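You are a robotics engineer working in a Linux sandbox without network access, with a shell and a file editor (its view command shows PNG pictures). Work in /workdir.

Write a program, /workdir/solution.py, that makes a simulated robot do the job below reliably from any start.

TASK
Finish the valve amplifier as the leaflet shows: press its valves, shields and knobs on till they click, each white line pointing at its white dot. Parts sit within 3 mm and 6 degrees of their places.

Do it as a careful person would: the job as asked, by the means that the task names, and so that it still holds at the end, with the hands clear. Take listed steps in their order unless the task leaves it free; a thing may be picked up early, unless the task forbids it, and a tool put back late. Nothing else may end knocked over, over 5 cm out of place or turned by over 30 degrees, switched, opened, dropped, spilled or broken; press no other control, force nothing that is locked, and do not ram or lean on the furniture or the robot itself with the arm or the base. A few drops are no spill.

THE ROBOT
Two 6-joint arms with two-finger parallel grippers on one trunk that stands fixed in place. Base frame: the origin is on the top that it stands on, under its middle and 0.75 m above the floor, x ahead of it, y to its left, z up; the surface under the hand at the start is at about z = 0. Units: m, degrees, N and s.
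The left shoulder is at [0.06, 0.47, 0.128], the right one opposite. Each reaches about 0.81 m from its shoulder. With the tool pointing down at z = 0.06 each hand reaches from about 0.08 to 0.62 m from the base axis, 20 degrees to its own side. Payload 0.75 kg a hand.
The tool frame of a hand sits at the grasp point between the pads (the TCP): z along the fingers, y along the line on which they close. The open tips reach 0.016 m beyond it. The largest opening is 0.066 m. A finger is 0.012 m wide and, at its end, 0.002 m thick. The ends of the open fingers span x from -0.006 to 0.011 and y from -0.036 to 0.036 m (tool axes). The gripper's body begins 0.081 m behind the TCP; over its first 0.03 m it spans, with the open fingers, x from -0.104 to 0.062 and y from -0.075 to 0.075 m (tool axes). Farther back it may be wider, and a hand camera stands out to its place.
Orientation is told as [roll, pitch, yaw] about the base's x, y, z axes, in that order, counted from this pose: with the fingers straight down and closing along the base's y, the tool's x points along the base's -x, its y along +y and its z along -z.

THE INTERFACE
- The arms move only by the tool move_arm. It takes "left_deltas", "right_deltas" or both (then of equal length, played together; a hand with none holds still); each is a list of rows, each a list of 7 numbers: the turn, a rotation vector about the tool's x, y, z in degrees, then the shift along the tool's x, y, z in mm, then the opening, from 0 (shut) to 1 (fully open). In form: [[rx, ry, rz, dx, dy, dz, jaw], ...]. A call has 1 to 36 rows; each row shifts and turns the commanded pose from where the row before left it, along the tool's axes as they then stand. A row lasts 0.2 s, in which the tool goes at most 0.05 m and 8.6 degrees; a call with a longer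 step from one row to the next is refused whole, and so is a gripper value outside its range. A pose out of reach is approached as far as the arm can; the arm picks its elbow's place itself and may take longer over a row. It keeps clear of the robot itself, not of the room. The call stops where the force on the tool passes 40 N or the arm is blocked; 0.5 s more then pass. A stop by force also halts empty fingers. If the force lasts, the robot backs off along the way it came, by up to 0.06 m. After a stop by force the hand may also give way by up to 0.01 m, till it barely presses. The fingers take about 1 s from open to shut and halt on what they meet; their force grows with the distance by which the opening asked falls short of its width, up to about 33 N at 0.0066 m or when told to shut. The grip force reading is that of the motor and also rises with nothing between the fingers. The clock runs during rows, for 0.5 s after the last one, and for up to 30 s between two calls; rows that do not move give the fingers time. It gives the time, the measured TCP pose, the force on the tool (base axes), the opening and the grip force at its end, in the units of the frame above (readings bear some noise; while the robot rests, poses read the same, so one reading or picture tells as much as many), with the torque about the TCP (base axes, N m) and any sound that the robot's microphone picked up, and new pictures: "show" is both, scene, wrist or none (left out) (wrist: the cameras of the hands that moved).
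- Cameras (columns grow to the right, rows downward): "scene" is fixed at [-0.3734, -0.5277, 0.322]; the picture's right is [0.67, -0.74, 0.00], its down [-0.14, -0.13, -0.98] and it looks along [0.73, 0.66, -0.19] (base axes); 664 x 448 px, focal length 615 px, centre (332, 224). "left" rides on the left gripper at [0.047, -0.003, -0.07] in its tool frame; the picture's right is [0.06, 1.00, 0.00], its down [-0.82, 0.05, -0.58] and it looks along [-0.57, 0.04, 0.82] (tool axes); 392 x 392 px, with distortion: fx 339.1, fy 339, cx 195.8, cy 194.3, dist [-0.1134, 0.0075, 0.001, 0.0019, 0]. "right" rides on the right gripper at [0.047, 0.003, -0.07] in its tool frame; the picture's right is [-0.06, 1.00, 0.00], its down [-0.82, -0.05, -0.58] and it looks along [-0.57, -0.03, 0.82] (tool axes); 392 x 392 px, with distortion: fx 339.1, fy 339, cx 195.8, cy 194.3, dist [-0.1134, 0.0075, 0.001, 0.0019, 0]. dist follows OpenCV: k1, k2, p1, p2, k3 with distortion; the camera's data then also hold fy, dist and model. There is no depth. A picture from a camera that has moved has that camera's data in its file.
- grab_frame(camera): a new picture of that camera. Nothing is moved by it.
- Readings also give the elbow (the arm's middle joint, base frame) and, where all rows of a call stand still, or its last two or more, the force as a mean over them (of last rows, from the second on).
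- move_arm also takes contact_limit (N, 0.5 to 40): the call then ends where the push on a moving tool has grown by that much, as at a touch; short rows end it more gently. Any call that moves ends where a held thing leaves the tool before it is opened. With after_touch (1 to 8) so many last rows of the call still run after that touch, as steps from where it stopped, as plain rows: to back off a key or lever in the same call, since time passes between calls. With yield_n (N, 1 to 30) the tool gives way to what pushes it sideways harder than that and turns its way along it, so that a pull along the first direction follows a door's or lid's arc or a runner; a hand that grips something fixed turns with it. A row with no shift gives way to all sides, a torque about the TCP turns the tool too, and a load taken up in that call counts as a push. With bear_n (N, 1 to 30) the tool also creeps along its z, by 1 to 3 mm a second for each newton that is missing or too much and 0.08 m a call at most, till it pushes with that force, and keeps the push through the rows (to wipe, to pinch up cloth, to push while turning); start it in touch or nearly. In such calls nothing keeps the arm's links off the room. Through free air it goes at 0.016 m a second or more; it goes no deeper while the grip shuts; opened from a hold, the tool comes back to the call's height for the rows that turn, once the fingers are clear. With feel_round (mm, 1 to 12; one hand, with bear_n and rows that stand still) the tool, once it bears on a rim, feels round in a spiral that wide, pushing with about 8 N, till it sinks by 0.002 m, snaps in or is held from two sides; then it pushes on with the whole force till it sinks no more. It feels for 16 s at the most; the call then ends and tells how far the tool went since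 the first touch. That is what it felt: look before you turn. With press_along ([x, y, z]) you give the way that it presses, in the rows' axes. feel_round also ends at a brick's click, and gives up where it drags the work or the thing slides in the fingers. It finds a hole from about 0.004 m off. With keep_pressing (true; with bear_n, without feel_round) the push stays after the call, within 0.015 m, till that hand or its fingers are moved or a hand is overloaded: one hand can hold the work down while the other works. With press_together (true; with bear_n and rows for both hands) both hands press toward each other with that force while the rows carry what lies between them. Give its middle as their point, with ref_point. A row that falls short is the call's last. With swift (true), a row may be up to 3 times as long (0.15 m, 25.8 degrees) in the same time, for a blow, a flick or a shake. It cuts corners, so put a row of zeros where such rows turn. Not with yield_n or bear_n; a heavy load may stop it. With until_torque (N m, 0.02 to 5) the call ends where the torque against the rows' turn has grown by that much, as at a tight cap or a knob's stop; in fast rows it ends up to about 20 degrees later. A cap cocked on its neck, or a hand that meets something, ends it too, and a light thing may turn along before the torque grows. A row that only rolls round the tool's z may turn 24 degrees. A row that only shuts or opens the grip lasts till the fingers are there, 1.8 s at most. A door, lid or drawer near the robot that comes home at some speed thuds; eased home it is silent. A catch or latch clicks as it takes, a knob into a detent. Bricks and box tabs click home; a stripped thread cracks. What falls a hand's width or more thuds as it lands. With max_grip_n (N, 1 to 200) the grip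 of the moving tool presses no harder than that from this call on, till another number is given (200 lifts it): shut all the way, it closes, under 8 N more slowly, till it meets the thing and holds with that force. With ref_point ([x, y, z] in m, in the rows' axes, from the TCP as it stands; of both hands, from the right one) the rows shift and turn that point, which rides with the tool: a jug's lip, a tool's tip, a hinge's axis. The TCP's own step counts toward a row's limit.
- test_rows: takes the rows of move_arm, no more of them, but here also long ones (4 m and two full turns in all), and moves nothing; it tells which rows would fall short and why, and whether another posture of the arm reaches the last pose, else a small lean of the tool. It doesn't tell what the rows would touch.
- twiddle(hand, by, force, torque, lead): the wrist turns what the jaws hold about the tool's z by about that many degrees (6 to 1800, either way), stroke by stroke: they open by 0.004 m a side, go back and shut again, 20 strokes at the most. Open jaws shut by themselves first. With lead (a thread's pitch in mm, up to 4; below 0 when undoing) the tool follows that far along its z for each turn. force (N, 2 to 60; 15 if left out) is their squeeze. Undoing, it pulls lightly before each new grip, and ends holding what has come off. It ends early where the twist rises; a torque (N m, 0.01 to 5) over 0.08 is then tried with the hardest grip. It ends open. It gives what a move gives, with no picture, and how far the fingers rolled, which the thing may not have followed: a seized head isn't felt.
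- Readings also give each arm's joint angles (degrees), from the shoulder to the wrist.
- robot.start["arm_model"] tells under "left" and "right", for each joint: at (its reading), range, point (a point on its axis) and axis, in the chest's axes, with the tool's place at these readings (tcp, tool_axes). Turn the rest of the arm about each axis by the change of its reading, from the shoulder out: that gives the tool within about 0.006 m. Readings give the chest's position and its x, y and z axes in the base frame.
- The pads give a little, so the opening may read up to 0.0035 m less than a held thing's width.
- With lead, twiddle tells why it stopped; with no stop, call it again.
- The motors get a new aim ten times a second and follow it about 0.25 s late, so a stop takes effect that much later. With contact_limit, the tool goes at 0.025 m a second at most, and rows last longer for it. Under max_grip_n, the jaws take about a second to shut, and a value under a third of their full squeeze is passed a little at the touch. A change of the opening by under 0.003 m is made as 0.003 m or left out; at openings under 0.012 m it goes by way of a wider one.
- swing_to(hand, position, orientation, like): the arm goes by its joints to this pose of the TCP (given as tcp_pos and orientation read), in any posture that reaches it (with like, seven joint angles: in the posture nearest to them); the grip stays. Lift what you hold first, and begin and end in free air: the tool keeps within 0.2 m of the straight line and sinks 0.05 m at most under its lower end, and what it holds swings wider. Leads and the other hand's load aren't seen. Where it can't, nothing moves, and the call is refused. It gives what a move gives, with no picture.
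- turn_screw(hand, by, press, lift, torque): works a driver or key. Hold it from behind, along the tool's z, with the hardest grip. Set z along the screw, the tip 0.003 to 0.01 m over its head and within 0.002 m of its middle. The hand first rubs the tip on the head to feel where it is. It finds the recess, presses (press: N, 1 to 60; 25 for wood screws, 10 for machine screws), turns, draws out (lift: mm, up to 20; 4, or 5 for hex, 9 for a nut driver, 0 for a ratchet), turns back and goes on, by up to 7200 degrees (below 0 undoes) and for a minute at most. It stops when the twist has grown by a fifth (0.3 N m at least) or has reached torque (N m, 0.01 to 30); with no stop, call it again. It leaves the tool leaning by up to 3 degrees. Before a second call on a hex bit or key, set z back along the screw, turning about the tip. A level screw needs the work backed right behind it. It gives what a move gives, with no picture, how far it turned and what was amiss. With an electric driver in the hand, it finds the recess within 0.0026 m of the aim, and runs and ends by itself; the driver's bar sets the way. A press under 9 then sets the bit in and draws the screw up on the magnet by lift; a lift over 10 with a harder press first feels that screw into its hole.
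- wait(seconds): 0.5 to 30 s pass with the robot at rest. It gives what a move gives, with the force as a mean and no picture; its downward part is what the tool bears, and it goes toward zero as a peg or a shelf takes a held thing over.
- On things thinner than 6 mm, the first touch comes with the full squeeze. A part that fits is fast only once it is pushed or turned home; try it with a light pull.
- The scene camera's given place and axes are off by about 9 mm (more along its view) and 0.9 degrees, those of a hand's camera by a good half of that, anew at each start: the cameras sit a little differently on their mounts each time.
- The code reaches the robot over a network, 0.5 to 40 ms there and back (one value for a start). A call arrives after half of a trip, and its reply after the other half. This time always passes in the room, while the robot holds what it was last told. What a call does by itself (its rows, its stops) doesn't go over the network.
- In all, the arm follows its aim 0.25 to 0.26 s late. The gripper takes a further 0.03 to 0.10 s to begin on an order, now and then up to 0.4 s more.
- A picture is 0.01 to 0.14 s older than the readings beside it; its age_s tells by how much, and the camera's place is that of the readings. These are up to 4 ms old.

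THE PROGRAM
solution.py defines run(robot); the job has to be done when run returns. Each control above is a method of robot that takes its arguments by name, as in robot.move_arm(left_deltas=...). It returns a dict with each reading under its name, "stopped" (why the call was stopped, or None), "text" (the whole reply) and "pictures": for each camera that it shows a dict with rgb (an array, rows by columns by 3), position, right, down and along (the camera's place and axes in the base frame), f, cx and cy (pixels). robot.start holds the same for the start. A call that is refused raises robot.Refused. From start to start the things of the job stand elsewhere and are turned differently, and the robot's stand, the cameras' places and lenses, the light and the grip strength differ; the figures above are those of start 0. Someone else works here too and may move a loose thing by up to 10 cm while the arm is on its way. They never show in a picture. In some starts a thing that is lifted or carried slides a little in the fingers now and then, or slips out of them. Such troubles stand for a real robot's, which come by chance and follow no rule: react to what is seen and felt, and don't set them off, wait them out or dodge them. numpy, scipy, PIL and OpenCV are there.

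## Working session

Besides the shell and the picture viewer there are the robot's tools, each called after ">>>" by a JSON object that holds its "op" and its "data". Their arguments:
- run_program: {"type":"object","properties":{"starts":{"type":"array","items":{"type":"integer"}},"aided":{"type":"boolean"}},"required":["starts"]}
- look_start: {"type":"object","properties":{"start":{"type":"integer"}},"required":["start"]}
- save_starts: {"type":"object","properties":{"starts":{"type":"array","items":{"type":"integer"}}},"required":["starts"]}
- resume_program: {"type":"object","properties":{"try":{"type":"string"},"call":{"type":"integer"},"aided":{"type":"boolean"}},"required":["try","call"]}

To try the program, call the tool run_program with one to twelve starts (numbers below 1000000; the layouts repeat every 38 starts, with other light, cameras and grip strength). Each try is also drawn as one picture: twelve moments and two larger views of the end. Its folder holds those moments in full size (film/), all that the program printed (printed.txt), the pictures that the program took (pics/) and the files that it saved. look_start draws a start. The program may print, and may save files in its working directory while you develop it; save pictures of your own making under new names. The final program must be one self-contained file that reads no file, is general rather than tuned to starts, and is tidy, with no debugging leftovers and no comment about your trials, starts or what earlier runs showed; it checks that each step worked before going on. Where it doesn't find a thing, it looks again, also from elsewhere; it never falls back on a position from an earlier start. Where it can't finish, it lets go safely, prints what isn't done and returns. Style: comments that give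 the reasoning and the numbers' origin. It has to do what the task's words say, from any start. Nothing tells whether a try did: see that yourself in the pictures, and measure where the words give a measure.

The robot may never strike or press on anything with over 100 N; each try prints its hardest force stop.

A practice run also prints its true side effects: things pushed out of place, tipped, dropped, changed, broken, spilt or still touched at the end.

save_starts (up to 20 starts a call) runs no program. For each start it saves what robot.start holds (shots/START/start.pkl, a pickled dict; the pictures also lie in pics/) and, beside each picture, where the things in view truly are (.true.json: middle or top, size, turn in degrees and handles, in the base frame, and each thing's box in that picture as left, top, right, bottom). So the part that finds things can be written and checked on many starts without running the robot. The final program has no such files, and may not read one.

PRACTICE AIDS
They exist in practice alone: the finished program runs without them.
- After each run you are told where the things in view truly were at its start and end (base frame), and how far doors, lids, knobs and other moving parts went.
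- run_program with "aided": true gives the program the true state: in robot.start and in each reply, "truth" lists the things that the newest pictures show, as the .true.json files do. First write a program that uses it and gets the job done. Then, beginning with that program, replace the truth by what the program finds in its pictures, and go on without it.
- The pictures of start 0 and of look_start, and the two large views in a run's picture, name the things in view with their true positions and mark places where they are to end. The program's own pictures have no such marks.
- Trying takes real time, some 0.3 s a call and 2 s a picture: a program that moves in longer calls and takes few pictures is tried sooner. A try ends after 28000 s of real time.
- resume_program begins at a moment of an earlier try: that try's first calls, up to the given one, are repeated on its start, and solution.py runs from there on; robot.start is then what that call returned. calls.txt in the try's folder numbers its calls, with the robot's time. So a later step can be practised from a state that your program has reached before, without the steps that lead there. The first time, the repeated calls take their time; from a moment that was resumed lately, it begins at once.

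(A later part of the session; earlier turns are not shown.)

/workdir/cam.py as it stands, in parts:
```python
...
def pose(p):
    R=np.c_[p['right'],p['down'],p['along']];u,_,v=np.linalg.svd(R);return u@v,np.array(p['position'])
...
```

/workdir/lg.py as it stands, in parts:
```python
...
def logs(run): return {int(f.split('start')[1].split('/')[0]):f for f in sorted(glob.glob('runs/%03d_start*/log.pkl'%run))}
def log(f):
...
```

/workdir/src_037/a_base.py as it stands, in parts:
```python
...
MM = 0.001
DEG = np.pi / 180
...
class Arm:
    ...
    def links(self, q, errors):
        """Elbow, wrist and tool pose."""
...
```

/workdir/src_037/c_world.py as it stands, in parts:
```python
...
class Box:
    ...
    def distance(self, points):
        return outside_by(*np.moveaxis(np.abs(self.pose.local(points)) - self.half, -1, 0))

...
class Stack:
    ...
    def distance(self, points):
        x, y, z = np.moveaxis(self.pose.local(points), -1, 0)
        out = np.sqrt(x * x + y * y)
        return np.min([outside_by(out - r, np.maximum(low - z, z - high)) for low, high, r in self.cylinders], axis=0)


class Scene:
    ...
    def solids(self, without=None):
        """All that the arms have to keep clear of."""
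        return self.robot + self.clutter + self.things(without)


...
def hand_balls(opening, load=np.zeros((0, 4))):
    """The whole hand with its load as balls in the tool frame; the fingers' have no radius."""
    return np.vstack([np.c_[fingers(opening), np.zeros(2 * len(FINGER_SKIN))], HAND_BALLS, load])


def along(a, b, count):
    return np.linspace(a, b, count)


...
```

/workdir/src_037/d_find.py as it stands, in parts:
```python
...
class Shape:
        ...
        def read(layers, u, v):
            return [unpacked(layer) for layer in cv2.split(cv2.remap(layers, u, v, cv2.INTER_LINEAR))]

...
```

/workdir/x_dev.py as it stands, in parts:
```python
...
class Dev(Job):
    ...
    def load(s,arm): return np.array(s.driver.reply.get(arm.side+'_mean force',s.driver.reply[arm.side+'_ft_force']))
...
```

View /workdir/v/a.png

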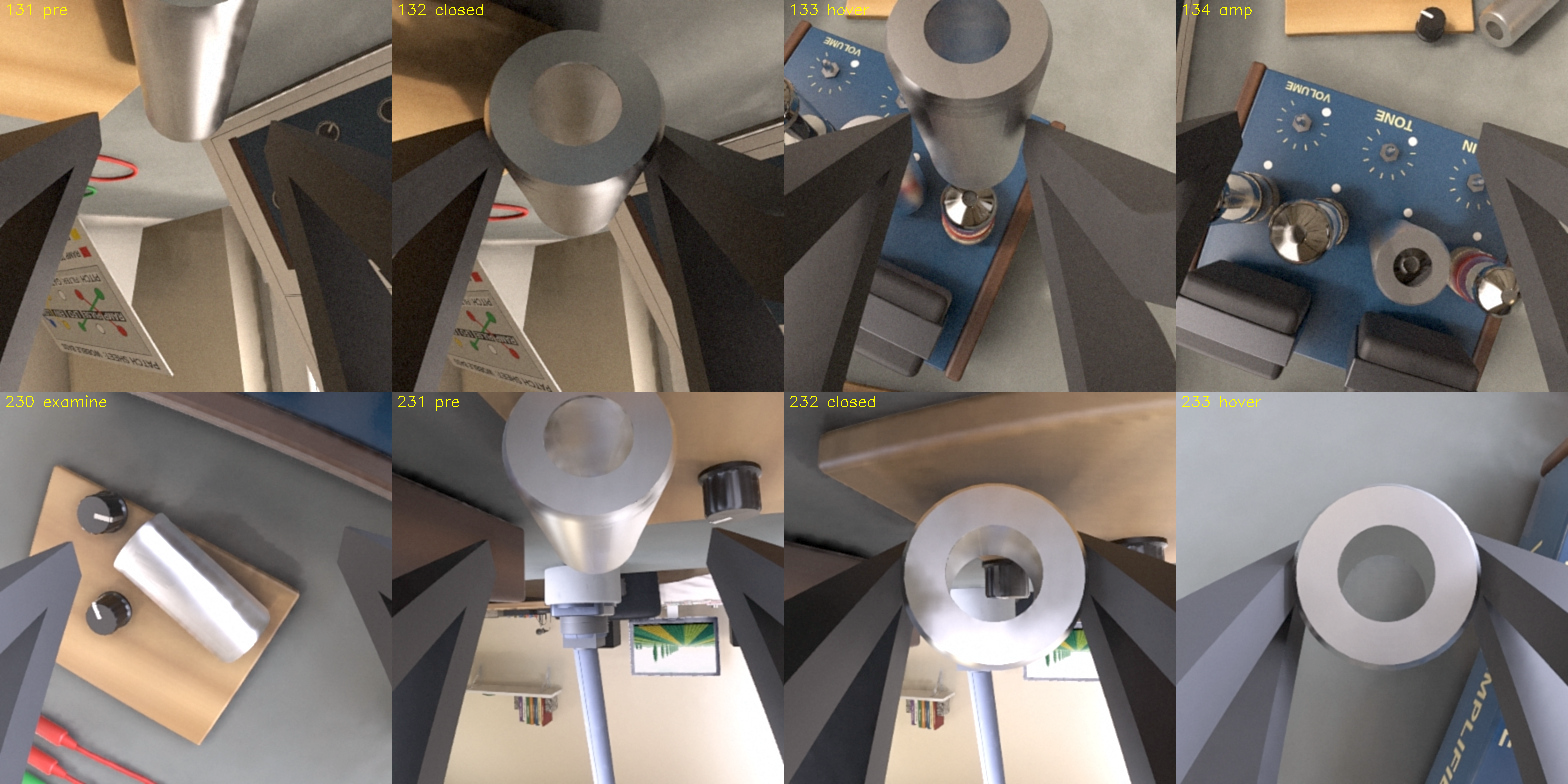

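```bash
cd /workdir && export OMP_NUM_THREADS=1 OPENBLAS_NUM_THREADS=1 && awk '$1>=1820 && $1<=1990' runs/037_start32/log.txt | cut -c1-200; cat > t51.py <<'E'
# replays a transit: least room along the joint path, per solid
exec(open('lg.py').read())
import sys
np.set_printoptions(precision=1,suppress=True,linewidth=200)
f=logs(int(sys.argv[1]))[int(sys.argv[2])];arms,sc,V=log(f);D=pickle.load(open(f,'rb'));t=float(sys.argv[3])
m=min(D['M'],key=lambda m:abs(m['t1']-t));vi=min(i for i,d in enumerate(D['V']) if d['t']>=m['t1']);v=V[vi];sc.parts=v.parts;a=arms[m['side']];print(m['t0'],m['t1'],m['q0']/DEG,m['path'][-1]/DEG)
S=sc.solids();load=np.zeros((0,4))
if m['held']: sk=v.held@v.kind.skin;load=np.c_[sk,0*sk[:,0]]
B=hand_balls(m['w'],load)
for q in np.linspace(m['q0'],m['path'][-1],25):
    e,w,g=a.links(q,a.errors);P=np.vstack([g@B[:,:3],along(e,w,7)]);r=np.r_[B[:,3],[.042]*7]
    d=np.array([s.distance(P)-r for s in S]);i,k=np.unravel_index(d.argmin(),d.shape)
    print(g.p/MM,'%.0f'%(d.min()/MM),i,(S[i].pose.p/MM).round(),'load' if len(B)-len(load)<=k<len(B) else 'fore' if k>=len(B) else B[k,:3]/MM)
E
python3 t51.py 37 32 1697
```

```text
1820 239    push tall valve left F14:15 F18:20 F22:26 F26:26 F30:36 F33:31 d[-0.9  0.4  0.2] h0.2 e0.4,-0.1,0.0 t0/0 y0.0
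1840 240    push short valve left F14:15 F18:21 F22:24 F26:28 F30:33 F33:39 d[-0.2  0.5  0.1] h0.1 e0.1,-0.2,0.0 t0/0 y0.0
1862 241    push tall valve left F14:15 F18:17 F22:19 <snap> F26:20 d[-0.2  0.6  2. ] h2.0 e0.9,0.0,0.0 t0/0 y0.0
1893 245 examine shield [ 333. -103.   27.] n 4 q0.29 f137  e0.7,0.4,-0.0 t90/90 
1893 245 plan shield right c6.9 r5.6 h63 b3 p45 roll91 g9.5 > UP [190.  27.  38.] cpu 257
1939 247    pre0.08 [closed w35.0 e0.7,-0.4,1.0 t90/90]
1970 249    [hover e0.5,-1.1,0.3 t0/0] [down w35.0 e0.9,-1.0,0.6 t0/0]
1971 250   put e-0.0,-2.2,0.0 t0/0 
1976 251 amp [0.31 0.07]
1689.5 1696.6 [  42.    40.2   65.4   37.2  108.2 -130.4] [ 67.   15.7  78.2  49.   42.4 106.1]
[299.2 -93.3 106.5] 39 22 [ 332. -110.   27.] load
[295.4 -82.1 109. ] 31 27 [322.   3.  99.] [-17.1 -43.7 -37. ]
[291.6 -71.  112. ] 20 27 [322.   3.  99.] [-24.6 -43.7 -37. ]
[287.8 -60.  115.5] 12 27 [322.   3.  99.] [-17.1 -43.7 -37. ]
[283.9 -49.1 119.4] 4 27 [322.   3.  99.] [-20.3 -38.8 -26. ]
[280.  -38.4 123.8] 1 27 [322.   3.  99.] [-12.7 -38.8 -26. ]
[276.  -27.8 128.6] 1 27 [322.   3.  99.] [ -5.1 -38.8 -26. ]
[271.9 -17.4 133.9] -0 27 [322.   3.  99.] [-12.7 -38.8 -26. ]
[267.8  -7.2 139.7] 1 27 [322.   3.  99.] [ -5.1 -38.8 -26. ]
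[263.5   2.7 145.9] 5 27 [322.   3.  99.] [ -5.1 -38.8 -26. ]
[259.2  12.3 152.6] 12 27 [322.   3.  99.] [ -9.5 -43.7 -37. ]
[254.8  21.7 159.7] 18 27 [322.   3.  99.] [ -9.5 -43.7 -37. ]
[250.3  30.7 167.3] 27 27 [322.   3.  99.] [-17.1 -43.7 -37. ]
[245.8  39.4 175.2] 34 23 [316. 103.  88.] load
[241.1  47.7 183.6] 36 23 [316. 103.  88.] load
[236.4  55.6 192.4] 40 23 [316. 103.  88.] load
[231.6  63.  201.5] 46 23 [316. 103.  88.] load
[226.7  70.1 211. ] 54 23 [316. 103.  88.] load
[221.8  76.6 220.9] 62 23 [316. 103.  88.] load
[216.9  82.7 231. ] 72 23 [316. 103.  88.] load
[211.9  88.3 241.4] 78 27 [322.   3.  99.] [ -98.    0. -112.]
[206.9  93.3 252.2] 78 27 [322.   3.  99.] [ -98.    0. -112.]
[201.8  97.8 263.1] 69 0 [0. 0. 0.] [ 12. -60. -87.]
[196.8 101.8 274.3] 58 0 [0. 0. 0.] [ 12. -60. -87.]
[191.8 105.1 285.7] 49 0 [0. 0. 0.] [ 12. -60. -87.]
```

```bash
cd /workdir; ls; wc -l src/*.py
```

```text
amp1.py
an.py
ba.py
cam.py
dat.py
e1.py
e10.py
e11.py
e12.py
e13.py
e14.py
e15.py
e16.py
e17.py
e18.py
e19.py
e2.py
e3.py
e4.py
e5.py
e6.py
e7.py
e8.py
e9.py
ed.py
fits.pkl
flat0.pkl
flat1.pkl
fr.py
ih.py
inhand.pkl
kfit.py
kfit2.py
kfit3.py
kin.py
lay.py
lg.py
lib0.py
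lib1.py
mk.sh
mm.py
mont.py
o0.txt
o1.txt
o2.txt
off.py
p1.py
p2.py
p3.py
pairs.pkl
parts0.pkl
parts1.pkl
pics
runs
sag.py
shots
show.py
side.py
solution.py
src
src_027
src_033
src_034
src_035
src_037
st.py
start0
t1.py
t10.py
t11.py
t12.py
t13.py
t14.py
t15.py
t16.py
t17.py
t18.py
t19.py
t2.py
t20.py
t21.py
t22.py
t23.py
t24.py
t25.py
t26.py
t27.py
t28.py
t29.py
t3.py
t30.py
t31.py
t32.py
t33.py
t34.py
t35.py
t36.py
t37.py
t38.py
t39.py
t4.py
t40.py
t41.py
t42.py
t43.py
t44.py
t45.py
t46.py
t47.py
t48.py
t49.py
t5.py
t50.py
t51.py
t6.py
t7.py
t8.py
t9.py
tab.py
v
vv.pkl
x_common.py
x_dev.py
   336 src/a_base.py
   193 src/b_view.py
   219 src/c_world.py
   483 src/d_find.py
   235 src/e_plan.py
   695 src/f_job.py
  2161 total
```

```bash
cd /workdir; cat src/a_base.py src/b_view.py src/c_world.py
```

```text
from collections import Counter, namedtuple

import cv2
import numpy as np
from scipy.optimize import least_squares
from scipy.spatial.transform import Rotation

MM = 0.001
DEG = np.pi / 180
EX, EY, UP = np.eye(3)
SIDES = ("left", "right")


class Setback(Exception):
    """A step didn't work."""


class Stopped(Setback):
    """The robot broke off a move."""


class Missing(Setback):
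    """Something is no longer where it was."""


# --------------------------------------------------------------------------- geometry

def unit(v):
    return v / (np.linalg.norm(v, axis=-1, keepdims=True) + 1e-12)


def turn(rotvec):
    """The rotation matrix of a rotation vector."""
    return cv2.Rodrigues(np.asarray(rotvec, float))[0]


def turns(axis, angles):
    """The rotation matrices about one axis for an array of angles."""
    cross, angles = np.cross(np.eye(3), axis), np.asarray(angles)[..., None, None]
    return np.eye(3) + np.sin(angles) * cross + (1 - np.cos(angles)) * (cross @ cross)


def turn_of(matrix):
    """The rotation vector of a rotation matrix."""
    return Rotation.from_matrix(matrix).as_rotvec()


def angle_between(a, b):
    return np.arccos(np.clip(unit(a) @ unit(b), -1, 1))


def heading(angle):
    return np.stack([np.cos(angle), np.sin(angle), 0.0 * angle], -1)


def wrapped(angle):
    return (angle + np.pi) % (2 * np.pi) - np.pi


def axes_from(z, x):
    """Axes with the given z, and with x as near to the given one as it can be."""
    z = unit(np.asarray(z, float))
    x = x - z * (x @ z)
    if np.linalg.norm(x) < 1e-6:
        x = np.cross(z, [0.48, 0.6, 0.64])
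    x = unit(x)
    return np.column_stack([x, np.cross(z, x), z])


class Pose:
    """A rigid placement, or an array of them. pose @ pose chains two, pose @ points places points."""

    def __init__(self, R=np.eye(3), p=(0, 0, 0)):
        self.R, self.p = R, np.array(p, float)

    def __matmul__(self, other):
        if isinstance(other, Pose):
            return Pose(self.R @ other.R, (self.R @ other.p[..., None])[..., 0] + self.p)
        return np.asarray(other) @ self.R.T + self.p

    def __getitem__(self, index):
        return Pose(self.R[index], self.p[index])

    def inv(self):
        return Pose(self.R.T, -self.R.T @ self.p)

    def local(self, points):
        return (points - self.p) @ self.R

    def shifted(self, by):
        return Pose(self.R, self.p + by)

    def nudged(self, step):
        """Turned about its own origin by step[:3] and shifted by step[3:], along the outer axes."""
        return Pose(turn(step[:3]) @ self.R, self.p + step[3:])

    def toward(self, other, share):
        return self.nudged(share * np.r_[turn_of(other.R @ self.R.T), other.p - self.p])

    def gap(self, other):
        """The distance and the angle to another pose."""
        return np.linalg.norm(self.p - other.p), np.linalg.norm(turn_of(self.R.T @ other.R))


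def placed(poses, points):
    """A list of points placed by each of an array of poses."""
    return points @ np.swapaxes(poses.R, -1, -2) + poses.p[..., None, :]


def flat_pose(x, y, yaw, z=0.0):
    return Pose(turn(UP * yaw), (x, y, z))


def yaw_of(pose):
    return np.arctan2(pose.R[1, 0], pose.R[0, 0])


# --------------------------------------------------------------------------- the arms

# Link lengths as robot.start["arm_model"] gives them.
UPPER_ARM = np.array([0.05955, 0, 0.3])
FOREARM, HAND = 0.3, 0.2
WRIST_TO_TOOL = np.array([[0, 0, 1], [0, 1, 0], [-1, 0, 0.0]])
# The tool's axes at an orientation of zero.
TOOL_DOWN = np.diag([-1.0, 1, -1])
# The joints' ranges less a margin. Past 76 degrees the waist meets the trunk. The elbow, which is straight
# at 11 degrees, and the wrist are kept bent one way, clear of their singular postures.
JOINT_RANGE = np.array([[-60, 74], [-95, 67], [28, 172], [-165, 165], [14, 122], [-169, 169]]) * DEG
PARKED = np.array([0, -30, 100, 0, 105, 0]) * DEG
# How far each joint trails its command through friction, measured by coming at a pose from both sides.
JOINT_LAG = np.array([0.1, 0.55, 0.4, 0.15, 0.15, 0.1]) * DEG
# How far each joint gives under the arm's own weight, for each metre of level lever to the TCP.
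JOINT_SAG = np.array([0, 1.87, 1.35, 2.15, 1.39, 0]) * DEG
JOINT_STIFFNESS = np.array([60, 265, 227, 78, 50, 10])
FULL_OPENING = 66 * MM
NO_ERRORS = np.zeros(17)


class Arm:
    """Kinematics of one arm. Joint angles are always those that the motors read; `errors` holds what
    calibration found between these and the truth: 6 joint offsets, the shoulder's shift (3) and tilt (2),
    and the turn (3) and shift (3) of the camera on its mount."""

    def __init__(self, side, start):
        self.side = side
        self.shoulder = np.add(start["chest position"], start["arm_model"][side]["point"][1])
        self.signs = np.array([-1, 1, 1, -1, 1, -1]) if side == "left" else np.ones(6)
        self.errors = NO_ERRORS
        self.opening, self.trim = FULL_OPENING, np.zeros(6)
        self.command, self.in_step = None, False
        # Postures that the arm has failed to get into.
        self.barred = []
        self.nominal_mount = read_tool(start, side).inv() @ read_camera(start["pictures"][side])

    def links(self, q, errors):
        """Elbow, wrist and tool pose."""
        a = (q + errors[:6]) * self.signs
        upper = turn([*errors[9:11], 0]) @ turn(UP * a[0]) @ turn(EY * a[1])
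        fore = upper @ turn(EY * (a[2] - np.pi / 2))
        R = fore @ turn(EX * a[3]) @ turn(EY * a[4]) @ turn(EX * a[5]) @ WRIST_TO_TOOL
        elbow = self.shoulder + errors[6:9] + upper @ UPPER_ARM
        wrist = elbow + fore[:, 0] * FOREARM
        return elbow, wrist, Pose(R, wrist + R[:, 2] * HAND)

    def elbow(self, q):
        """The elbow's place for an array of postures."""
        a = (q + self.errors[:6]) * self.signs
        return self.shoulder + turns(UP, a[..., 0]) @ turns(EY, a[..., 1]) @ UPPER_ARM

    def tool(self, q):
        return self.links(q, self.errors)[2]

    def tool_as_read(self, q):
        return self.links(q, NO_ERRORS)[2]

    def jacobian(self, q):
        """How the TCP shifts (first three rows) and turns with each joint."""
        moved = [self.tool_as_read(q + 1e-4 * joint) for joint in np.eye(6)]
        here = self.tool_as_read(q)
        return np.array([np.r_[pose.p - here.p, turn_of(pose.R @ here.R.T)] for pose in moved]).T / 1e-4

    def sag(self, q):
        return JOINT_SAG * self.jacobian(q)[2]

    def wind_up(self, q, push):
        """How far the command has to lie beyond the joints for the tool to exert a force and torque."""
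        return push @ self.jacobian(q) / JOINT_STIFFNESS

    def mount(self, errors=None):
        """The camera's pose in the tool frame."""
        return self.nominal_mount.nudged((self.errors if errors is None else errors)[11:])

    def solve(self, pose, errors=None):
        """The joint angles for a tool pose, or for an array of them."""
        errors = self.errors if errors is None else errors
        pose = Pose(turn([*errors[9:11], 0]), self.shoulder + errors[6:9]).inv() @ pose
        x, y, z = np.moveaxis(pose.p - HAND * pose.R[..., 2], -1, 0)
        out, upper = np.hypot(x, y), np.linalg.norm(UPPER_ARM)
        span, crank = np.hypot(out, z), np.arctan2(UPPER_ARM[0], UPPER_ARM[2])
        rise = np.arccos(np.clip((upper ** 2 + span ** 2 - FOREARM ** 2) / (2 * upper * span), -1, 1))
        bend = np.arccos(np.clip((span ** 2 - upper ** 2 - FOREARM ** 2) / (2 * upper * FOREARM), -1, 1))
        waist, lean, elbow = np.arctan2(y, x), np.arctan2(out, z) - rise - crank, bend + crank
        W = turns(-EY, lean + elbow - np.pi / 2) @ turns(-UP, waist) @ pose.R @ WRIST_TO_TOOL.T
        a = [waist, lean, elbow, np.arctan2(W[..., 1, 0], -W[..., 2, 0]), np.arccos(np.clip(W[..., 0, 0], -1, 1)),
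             np.arctan2(W[..., 0, 1], W[..., 0, 2])]
        return wrapped(np.stack(a, -1) * self.signs - errors[:6])

    def reach(self, pose, spare=0.0):
        """The joint angles for a true tool pose, or None if they are not within range by `spare`."""
        q = self.solve(pose)
        return q if range_left(q) > spare else None


def range_left(q):
    return np.minimum(q - JOINT_RANGE[:, 0], JOINT_RANGE[:, 1] - q).min(-1)


def read_tool(reply, side):
    turned = Rotation.from_euler("xyz", reply[side + "_orientation"], degrees=True).as_matrix()
    return Pose(turned @ TOOL_DOWN, reply[side + "_tcp_pos"])


def read_camera(picture):
    return Pose(axes_from(picture["along"], np.asarray(picture["right"])), picture["position"])


class Driver:
    """Sends moves to the robot and keeps its latest readings. Rows count from the commanded pose, which
    the robot doesn't report, so that is tracked here. It also counts how often a part has been heard to
    snap home and to pop out again."""

    def __init__(self, robot):
        self.robot, self.reply, self.snaps, self.pops = robot, robot.start, 0, 0
        self.arms = {side: Arm(side, robot.start) for side in SIDES}
        for arm in self.arms.values():
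            self.take_command(arm)

    def receive(self, reply):
        self.reply, heard = reply, str(reply.get("heard", ""))
        self.snaps += heard.count("snap")
        self.pops += heard.count("pop")

    def joints(self, arm):
        """The TCP reading is finer than the joint readings, so it is used wherever both agree."""
        coarse = np.delete(self.reply[arm.side + "_joint angles"], 2) * DEG
        change = wrapped(arm.solve(read_tool(self.reply, arm.side), NO_ERRORS) - coarse)
        return coarse + change if np.abs(change).max() < 1 * DEG else coarse

    def tool(self, arm):
        return arm.tool(self.joints(arm))

    def width(self, arm):
        return self.reply[arm.side + "_width"]

    def force(self, arm):
        return np.array(self.reply[arm.side + "_ft_force"])

    def take_command(self, arm):
        """A swing to where the arm already is gives it a known command, under which it presses on nothing."""
        q = self.joints(arm)
        arm.command, arm.trim = arm.tool_as_read(q + arm.sag(q)), np.zeros(6)
        orientation = Rotation.from_matrix(arm.command.R @ TOOL_DOWN).as_euler("xyz", degrees=True)
        posture = np.insert(arm.solve(arm.command, NO_ERRORS), 2, 0) / DEG
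        try:
            self.receive(self.robot.swing_to(hand=arm.side, position=arm.command.p.tolist(),
                                             orientation=orientation.tolist(), like=posture.tolist()))
            arm.in_step = True
        except self.robot.Refused:
            # After a stop, the robot's own command is near the pose that it reads.
            arm.command, arm.in_step = read_tool(self.reply, arm.side), False

    def send(self, arm, rows, **options):
        """Plays rows of (turn, shift)."""
        for first in range(0, len(rows), 36):
            batch = np.array(rows[first:first + 36])
            deltas = np.c_[batch, np.full(len(batch), arm.opening / FULL_OPENING)].tolist()
            try:
                self.receive(self.robot.move_arm(**{arm.side + "_deltas": deltas}, **options))
            except self.robot.Refused as refusal:
                raise Stopped(str(refusal)) from refusal
            for row in batch:
                arm.command = arm.command @ Pose(turn(row[:3] * DEG), row[3:] * MM)
            reason = self.reply["stopped"]
            if not reason and ("out of reach" in self.reply["text"] or self.joints(arm)[2] < 13 * DEG):
                reason = "a pose is out of reach"
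                arm.barred.append(self.joints(arm))
            if reason:
                self.take_command(arm)
                raise Stopped(reason)

    def play(self, arm, aims):
        """Commands a list of joint angles as they are, one row each where that is not too long."""
        rows = []
        poses = [arm.command] + [arm.tool_as_read(aim) for aim in aims]
        for a, b in zip(poses, poses[1:]):
            distance, angle = a.gap(b)
            count = int(max(distance / (48 * MM), angle / (8.4 * DEG))) + 1
            for k in range(count):
                step = a.toward(b, k / count).inv() @ a.toward(b, (k + 1) / count)
                rows.append(np.r_[turn_of(step.R) / DEG, step.p / MM])
        self.send(arm, rows)

    def follow(self, arm, path):
        """Moves through a list of joint angles. Each joint is led by its friction lag while it moves;
        the lead is taken back at the end, or the joint would creep on while the robot rests."""
        q = self.joints(arm)
        aims, lead = [], np.zeros(6)
        for goal in path:
            way = goal - q
            lead = np.clip(lead + 3 * way, -JOINT_LAG, JOINT_LAG)
            distance = np.linalg.norm(arm.tool(goal).p - arm.tool(q).p)
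            count = int(max(distance / (40 * MM), np.abs(way).max() / (8 * DEG))) + 1
            aims += [q + way * k / count + lead for k in range(1, count + 1)]
            q = goal
            # What settling has taught holds only nearby.
            arm.trim = arm.trim * np.exp(-distance / 0.15)
        self.play(arm, [aim + arm.sag(aim) + arm.trim for aim in aims + [aims[-1]] * 2 + [q]])

    def settle(self, arm, pose, within=0.6 * MM, tries=5):
        """Corrects the small rest by which the soft joints miss a pose."""
        q = arm.solve(pose)
        for _ in range(tries):
            distance, angle = self.tool(arm).gap(pose)
            if distance + 0.05 * angle < within:
                break
            self.follow(arm, [q])
            arm.trim = np.clip(arm.trim + 0.3 * (q - self.joints(arm)), -0.4 * DEG, 0.4 * DEG)

    def set_opening(self, arm, opening):
        arm.opening = float(np.clip(opening, 0, FULL_OPENING))
        self.send(arm, np.zeros((2, 6)))

    def look(self, arm):
        """A still row lets the arm come to rest and gives a picture together with its readings."""
        self.send(arm, np.zeros((1, 6)), show="wrist")
        return View(arm, self.joints(arm), self.reply["pictures"][arm.side], self.width(arm))


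# --------------------------------------------------------------------------- pictures

class View:
    """A hand camera's picture with the pose that it was taken from."""

    def __init__(self, arm, q, picture, width):
        self.arm, self.q, self.width = arm, q, width
        self.rgb = np.asarray(picture["rgb"], np.uint8)
        self.size = np.array(self.rgb.shape[1::-1])
        self.focal = np.array([picture["f"], picture.get("fy", picture["f"])])
        self.centre = np.array([picture["cx"], picture["cy"]])
        self.dist = np.asarray(picture.get("dist", np.zeros(5)), float)
        self.place()

    def place(self):
        self.tool = self.arm.tool(self.q)
        self.camera = self.tool @ self.arm.mount()

    def project(self, points, camera=None):
        """Pixels of points; those behind the camera or far outside its field get (-99, -99)."""
        P = (camera or self.camera).local(points)
        depth = np.maximum(P[..., 2], 1e-4)
< truncated lines 361-454 >
...oject(amp @ (place + grid)).clip(0, view.size - 1))
        blur = 0.9 * view.pixel_size(amp @ place) / PATCH_STEP
        template = cv2.GaussianBlur(template, (0, 0), blur, borderType=cv2.BORDER_REPLICATE)
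        score = cv2.matchTemplate(patch, template, cv2.TM_CCOEFF_NORMED)
        row, column = np.unravel_index(score.argmax(), score.shape)
        if score.max() > 0.7 and 0 < min(row, column) and max(row, column) < len(score) - 1:
            peak = np.array([column + vertex(*score[row, column - 1:column + 2]),
                             row + vertex(*score[row - 1:row + 2, column])])
            places.append(place)
            pixels.append(view.project(amp @ (place + np.r_[(peak - (len(score) - 1) / 2) * PATCH_STEP, 0])))
    return np.reshape(places, (-1, 3)), np.reshape(pixels, (-1, 2))


def track_amp(view, amp, doubt):
    """Refines the amplifier's pose in one view, from coarse marks to fine ones. `doubt` is how far the
    given pose may be off. Gives the pose, and the marks that agree with it."""
    step = np.zeros(6)
    spread = np.repeat([doubt / 0.25, doubt], 3)
    stages = [(22 * MM, MARKS[:4], 6), (8 * MM, MARKS[:11], 2), (3 * MM, MARKS, 0.7), (1.6 * MM, MARKS, 0.4)]
    for reach, marks, noise in stages:
        if reach > 3 * doubt and reach > 3 * MM:
            continue
        places, pixels = match_marks(view, amp.nudged(step), marks, reach)
        if len(places):
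            step = least_squares(lambda s: np.r_[(view.project(amp.nudged(s) @ places) - pixels).ravel() / noise,
                                                 s / spread], step, loss="cauchy", x_scale=0.01).x
    amp = amp.nudged(step)
    good = np.linalg.norm(view.project(amp @ places) - pixels, axis=1) < 1.2
    return amp, places[good], pixels[good]


def search_amp(view):
    """Finds the amplifier anywhere in a view, by its row of four pale sockets on blue."""
    step, middle = 2 * MM, np.array([0.3, 0.05, SOCKET_TOP])
    uv = view.project(middle + square(320, step))
    pale = np.log(sample(view.rgb, uv)[..., 0] + 20.0)
    guesses = []
    grid = square(100, step)
    for yaw in np.arange(0, 360, 4) * DEG:
        x, y, _ = np.moveaxis(grid @ turn(UP * yaw), -1, 0)
        discs = np.min([np.hypot(x - sx, y - sy) for sx, sy in SOCKETS], axis=0) < 15.5 * MM
        around = (np.abs(x) < 98 * MM) & (np.abs(y) < 24 * MM) & ~discs
        score = cv2.filter2D(pale, -1, (discs / discs.sum() - around / around.sum()).astype(np.float32))
        row, column = np.unravel_index(score.argmax(), score.shape)
        guesses.append((score.max(), *(middle[:2] + (np.array([column, row]) - 159.5) * step), yaw))
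    found = [track_amp(view, flat_pose(*guess[1:]), 10 * MM) for guess in sorted(guesses, reverse=True)[:6]]
    amp, places, _ = max(found, key=lambda result: len(result[1]))
    return amp if len(places) >= 14 else None


def calibrate(arms, amp, sightings):
    """Fits the arms' errors and the amplifier's place to sightings (view, amplifier's pose as the camera
    saw it). Gives the amplifier's pose and each sighting's miss."""
    # Expected sizes of the errors, from the robot's description.
    spread = np.repeat([2 * DEG, 4 * MM, 1.5 * MM, 0.3 * DEG, 0.5 * DEG, 5 * MM], [6, 2, 1, 2, 3, 3])

    def misses(x):
        errors, wanted, out = dict(zip(arms, x[3:].reshape(len(arms), -1))), flat_pose(*x[:3]), []
        for view, seen in sightings:
            mine = errors[view.arm]
            got = view.arm.links(view.q, mine)[2] @ view.arm.mount(mine) @ seen
            # A turn counts as the shift that it makes at 0.2 m, about the distance of view.
            out.append(np.r_[turn_of(got.R @ wanted.R.T) * 0.2, got @ (UP * DECK) - wanted @ (UP * DECK)])
        return np.array(out)

    def cost(x):
        miss = misses(x).ravel() / (0.3 * MM)
        return np.r_[miss / (1 + (miss / 2) ** 2) ** 0.25, (x[3:].reshape(len(arms), -1) / spread).ravel()]

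    first = np.r_[amp.p[:2], yaw_of(amp), np.ravel([arm.errors for arm in arms])]
    x = least_squares(cost, first, x_scale=0.01, ftol=1e-3).x
    for arm, errors in zip(arms, x[3:].reshape(len(arms), -1)):
        arm.errors = errors
    for view, _ in sightings:
        view.place()
    return flat_pose(*x[:3]), np.linalg.norm(misses(x), axis=1)


# --------------------------------------------------------------------------- the things on the table

def outside_by(*excess):
    """The signed distance to a box, from how far a point exceeds it along each axis."""
    return np.sqrt(sum(np.maximum(over, 0) ** 2 for over in excess)) + np.minimum(np.max(excess, 0), 0)


class Box:
    """A box between two corners, given in mm in some frame."""

    def __init__(self, frame, low, high):
        self.pose, self.half = frame @ Pose(p=np.add(low, high) / 2 * MM), np.subtract(high, low) / 2 * MM

    def distance(self, points):
        return outside_by(*np.moveaxis(np.abs(self.pose.local(points)) - self.half, -1, 0))

    def depth(self, origin, rays):
        """How far along each ray the box is met; infinite where it is missed."""
        ends = [(side * self.half - self.pose.local(origin)) / (rays @ self.pose.R + 1e-12) for side in (-1, 1)]
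        near, far = np.minimum(*ends).max(-1), np.maximum(*ends).min(-1)
        return np.where((near < far) & (near > 0), near, np.inf)


class Stack:
    """Cylinders (from height, to height, radius), given in mm, round the z axis of some frame."""

    def __init__(self, frame, cylinders):
        self.pose, self.cylinders = frame, np.array(cylinders) * MM

    def distance(self, points):
        x, y, z = np.moveaxis(self.pose.local(points), -1, 0)
        out = np.sqrt(x * x + y * y)
        return np.min([outside_by(out - r, np.maximum(low - z, z - high)) for low, high, r in self.cylinders], axis=0)


class Scene:
    """What is known to stand on the table. Until the survey has shown better, everything low and
    everything far ahead counts as taken."""

    def __init__(self, arms):
        # The trunk and the arms' feet, as large as test_rows shows them to be.
        self.robot = [Stack(Pose(), [(0, 600, 80)])]
        self.robot += [Stack(flat_pose(*arm.shoulder[:2], 0), [(0, 85, 122), (0, 160, 70)]) for arm in arms]
        self.clutter = [Box(Pose(), (-900, -900, 0), (900, 900, 125)), Box(Pose(), (460, -900, 0), (900, 900, 300))]
        self.amp = self.valve_board = self.knob_board = self.leaflet = None
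        self.parts = []

    def boxes(self):
        """The amplifier's case and transformers, and the two boards."""
        boxes = []
        if self.amp:
            boxes += [Box(self.amp, (-100, -90, 0), (100, 90, 50))]
            boxes += [Box(self.amp, (x - 5.5, -92, 0), (x + 5.5, 92, 52)) for x in (-105.5, 105.5)]
            boxes += [Box(self.amp, (x - 33, 42, 0), (x + 33, 83, 102)) for x in (-52, 52)]
        if self.valve_board:
            boxes += [Box(self.valve_board, (-62.5, -72.5, 0), (62.5, 72.5, 8)),
                      Box(self.valve_board, (-56, -65.5, 0), (56, 65.5, 23))]
        if self.knob_board:
            boxes += [Box(self.knob_board, (-65, -80, 0), (65, 80, 8))]
        if self.leaflet:
            boxes += [Box(self.leaflet @ Pose(turn(EX * -30 * DEG), (0, -98 * MM, 0)), (-210, 0, 0), (210, 150, 306))]
        return boxes

    def posts(self):
        """The amplifier's sockets and shafts."""
        places = [(xy, 15.5) for xy in SOCKETS] + [(xy, 3) for xy in SHAFTS] if self.amp else []
        return [Stack(self.amp @ flat_pose(*xy, 0), [(50, 64.5, radius)]) for xy, radius in places]

    def missing(self):
        return [kind for kind in (*VALVES, SHIELD, KNOB) if sum(part.kind is kind for part in self.parts) < kind.wanted]

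    def loose(self, kind):
        return [part for part in self.parts if part.kind is kind and not part.fitted]

    def fitted(self):
        return [part for part in self.parts if part.fitted]

    def on_amp(self, part):
        return np.all(np.abs(self.amp.local(part.pose.p)[:2]) < [111 * MM, 92 * MM])

    def fence(self):
        """Beyond the surveyed part of the table, other things count as standing everywhere."""
        self.clutter = [Box(Pose(), (640, -900, 0), (900, 900, 900))]
        for sign in (1, -1):
            edge = max([sign * self.amp.p[1] + 0.46] + [sign * part.pose.p[1] + 0.07 for part in self.parts]) / MM
            near, far = sorted([sign * edge, sign * 1000])
            self.clutter += [Box(Pose(), (-900, near, 0), (900, far, 80)), Box(Pose(), (430, near, 0), (900, far, 300))]

    def things(self, without=None):
        return self.boxes() + self.posts() + [part.solid() for part in self.parts if part is not without]

    def solids(self, without=None):
        """All that the arms have to keep clear of."""
        return self.robot + self.clutter + self.things(without)


def room(solids, points, ample=60 * MM):
    """The distance of each point from the table and from the nearest solid, true up to what is ample."""
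    middle = points.reshape(-1, 3).mean(0)
    reach = np.linalg.norm(points - middle, axis=-1).max() + ample
    least = points[..., 2]
    for solid in solids:
        if solid.distance(middle) < reach:
            least = np.minimum(least, solid.distance(points))
    return least


# --------------------------------------------------------------------------- keeping clear

# A finger's cross-section as the other hand's camera shows it, in mm and tool axes: z, least and
# greatest x, and how far its inner and outer faces lie outside half the opening.
FINGER = np.array([(-70, -21, 19, 6.5, 28), (-48, -28, 28, 5, 28), (-38, -25, 21, 4.5, 26.5),
                   (-20, -18, 16, 3, 18.5), (0, -9, 12, 1, 9), (16, -3, 8, 0, 2.5)]) * MM
# Balls (x, y, z, radius) round the rail, the two cameras and the wrist.
HAND_BALLS = np.array([(x, y, -87, 20) for x in (-10, 12) for y in range(-60, 61, 20)]
                      + [(47, 0, -80, 16), (-48, 0, -116, 30), (-74, 0, -118, 32), (-98, 0, -112, 32),
                         (-8, 0, -128, 42), (-8, 0, -164, 46), (-8, 0, -200, 46)]) * MM
LINK_RADIUS = 42 * MM
TRANSIT_ROOM = 15 * MM


def finger_skin():
    """Points on the finger that lies toward +y, at no opening; denser toward the tip."""
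    points = []
    for z in np.array([16, 13, 9, 4, -2, -9, -17, -26, -37, -48, -60]) * MM:
        least, most, inner, outer = (np.interp(z, FINGER[:, 0], column) for column in FINGER[:, 1:].T)
        points += [(x, y, z) for x in np.linspace(least, most, 3 + int((most - least) / (11 * MM)))
                   for y in (inner, outer)]
        points += [(x, (inner + outer) / 2, z) for x in (least, most) if z < 0]
    return np.array(points)


FINGER_SKIN = finger_skin()


def fingers(opening):
    one = FINGER_SKIN + EY * opening / 2
    return np.vstack([one, one * [1, -1, 1]])


def hand_balls(opening, load=np.zeros((0, 4))):
    """The whole hand with its load as balls in the tool frame; the fingers' have no radius."""
    return np.vstack([np.c_[fingers(opening), np.zeros(2 * len(FINGER_SKIN))], HAND_BALLS, load])


def along(a, b, count):
    return np.linspace(a, b, count)


def own_room(arm, q, tools):
    """The room between the hand's body and the upper arm, for arrays of postures and their tool poses."""
    points = placed(tools, HAND_BALLS[:, :3]) - arm.shoulder
    link = (arm.elbow(q) - arm.shoulder)[..., None, :]
    share = np.clip(np.sum(points * link, -1, keepdims=True) / (UPPER_ARM @ UPPER_ARM), 0, 1)
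    return (np.linalg.norm(points - share * link, axis=-1) - HAND_BALLS[:, 3]).min(-1) - LINK_RADIUS - 8 * MM


def arm_room(solids, arm, q, balls):
    """The least room that the hand and forearm have in a posture, also from the arm's own links."""
    elbow, wrist, tool = arm.links(q, arm.errors)
    forearm, front = along(elbow, wrist, 7), HAND_BALLS[:-3]
    own = np.linalg.norm((tool @ front[:, :3])[:, None] - forearm[:-1], axis=-1).min(1) - front[:, 3] - 0.6 * LINK_RADIUS
    points, radii = np.vstack([tool @ balls[:, :3], forearm]), np.r_[balls[:, 3], [LINK_RADIUS] * 7]
    return min((room(solids, points) - radii).min(), own.min(), own_room(arm, q, tool))


def arm_solids(arm, q):
    """An arm as the other one has to avoid it."""
    elbow, wrist, tool = arm.links(q, arm.errors)
    links = [Stack(Pose(axes_from(b - a, EX), a), [(-45, 345, 45)]) for a, b in ((arm.shoulder, elbow), (elbow, wrist))]
    return links + [Box(tool, (-45, -62, -80), (65, 62, 18)), Box(tool, (-130, -80, -245), (65, 80, -65))]


def find_route(solids, arm, start, goal, balls, rng):
    """Postures that lead from one to another in free air: straight if that is clear, else by way of
    raised ones. None if there is no such way."""
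    ends = [arm_room(solids, arm, q, balls) for q in (start, goal)]
    tips = [arm.tool(q).p for q in (start, goal)]

    def clear(a, b):
        for q in along(a, b, 2 + int(np.abs(b - a).max() / (3 * DEG)))[1:]:
            # Near an end that is itself close to something, the room needed grows with the distance gone.
            gone = np.linalg.norm(arm.tool(q).p - tips, axis=1)
            if arm_room(solids, arm, q, balls) < min(TRANSIT_ROOM, *(ends + 0.1 * gone - 2 * MM)):
                return False
        return True

    def raised(q, spread):
        """The hand rises as it is, or the whole arm does from the shoulder."""
        if rng.random() < 0.5:
            return arm.solve(arm.tool(q).nudged(np.r_[rng.normal(0, 8 * spread, 3), rng.normal([0, 0, 2 * spread], spread)]))
        return np.clip(q + rng.normal([0, -8 * spread, 0, 0, 0, 0], 3 * spread), *(JOINT_RANGE + [DEG, -DEG]).T)

    if clear(start, goal):
        return [goal]
    for attempt in range(400):
        spread = 15 * MM + 0.15 * MM * attempt
        vias = [raised(q, spread) for q in ([(start + goal) / 2], [start, goal], [start], [goal])[attempt % 4]]
        if all(arm.reach(arm.tool(q)) is not None for q in vias):
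            if all(clear(a, b) for a, b in zip([start] + vias, vias + [goal])):
                return vias + [goal]
    return None


def viewpoints(solids, arm, start, target, distances, slants, merit, rng):
    """Yields postures that show a target from the given range of distances and of angles off the
    vertical, best first by merit(directions to the eye, postures) less the joints' travel."""
    slant = rng.uniform(*slants, (2500, 1)) * DEG
    directions = np.sin(slant) * heading(rng.uniform(0, 7, len(slant))) + np.cos(slant) * UP
    eyes = target + directions * rng.uniform(*distances, slant.shape)
    postures = arm.solve(aimed(arm, eyes, target, rng.uniform(0, 7, len(slant))))
    usable = (range_left(postures) > 3 * DEG) & (np.abs(postures[:, 3]) < 115 * DEG)
    postures, directions = postures[usable], directions[usable]
    balls = hand_balls(FULL_OPENING)
    for q in postures[np.argsort(0.06 * np.abs(postures - start).max(1) - merit(directions, postures))]:
        if arm_room(solids, arm, q, balls) > TRANSIT_ROOM:
            yield q
```

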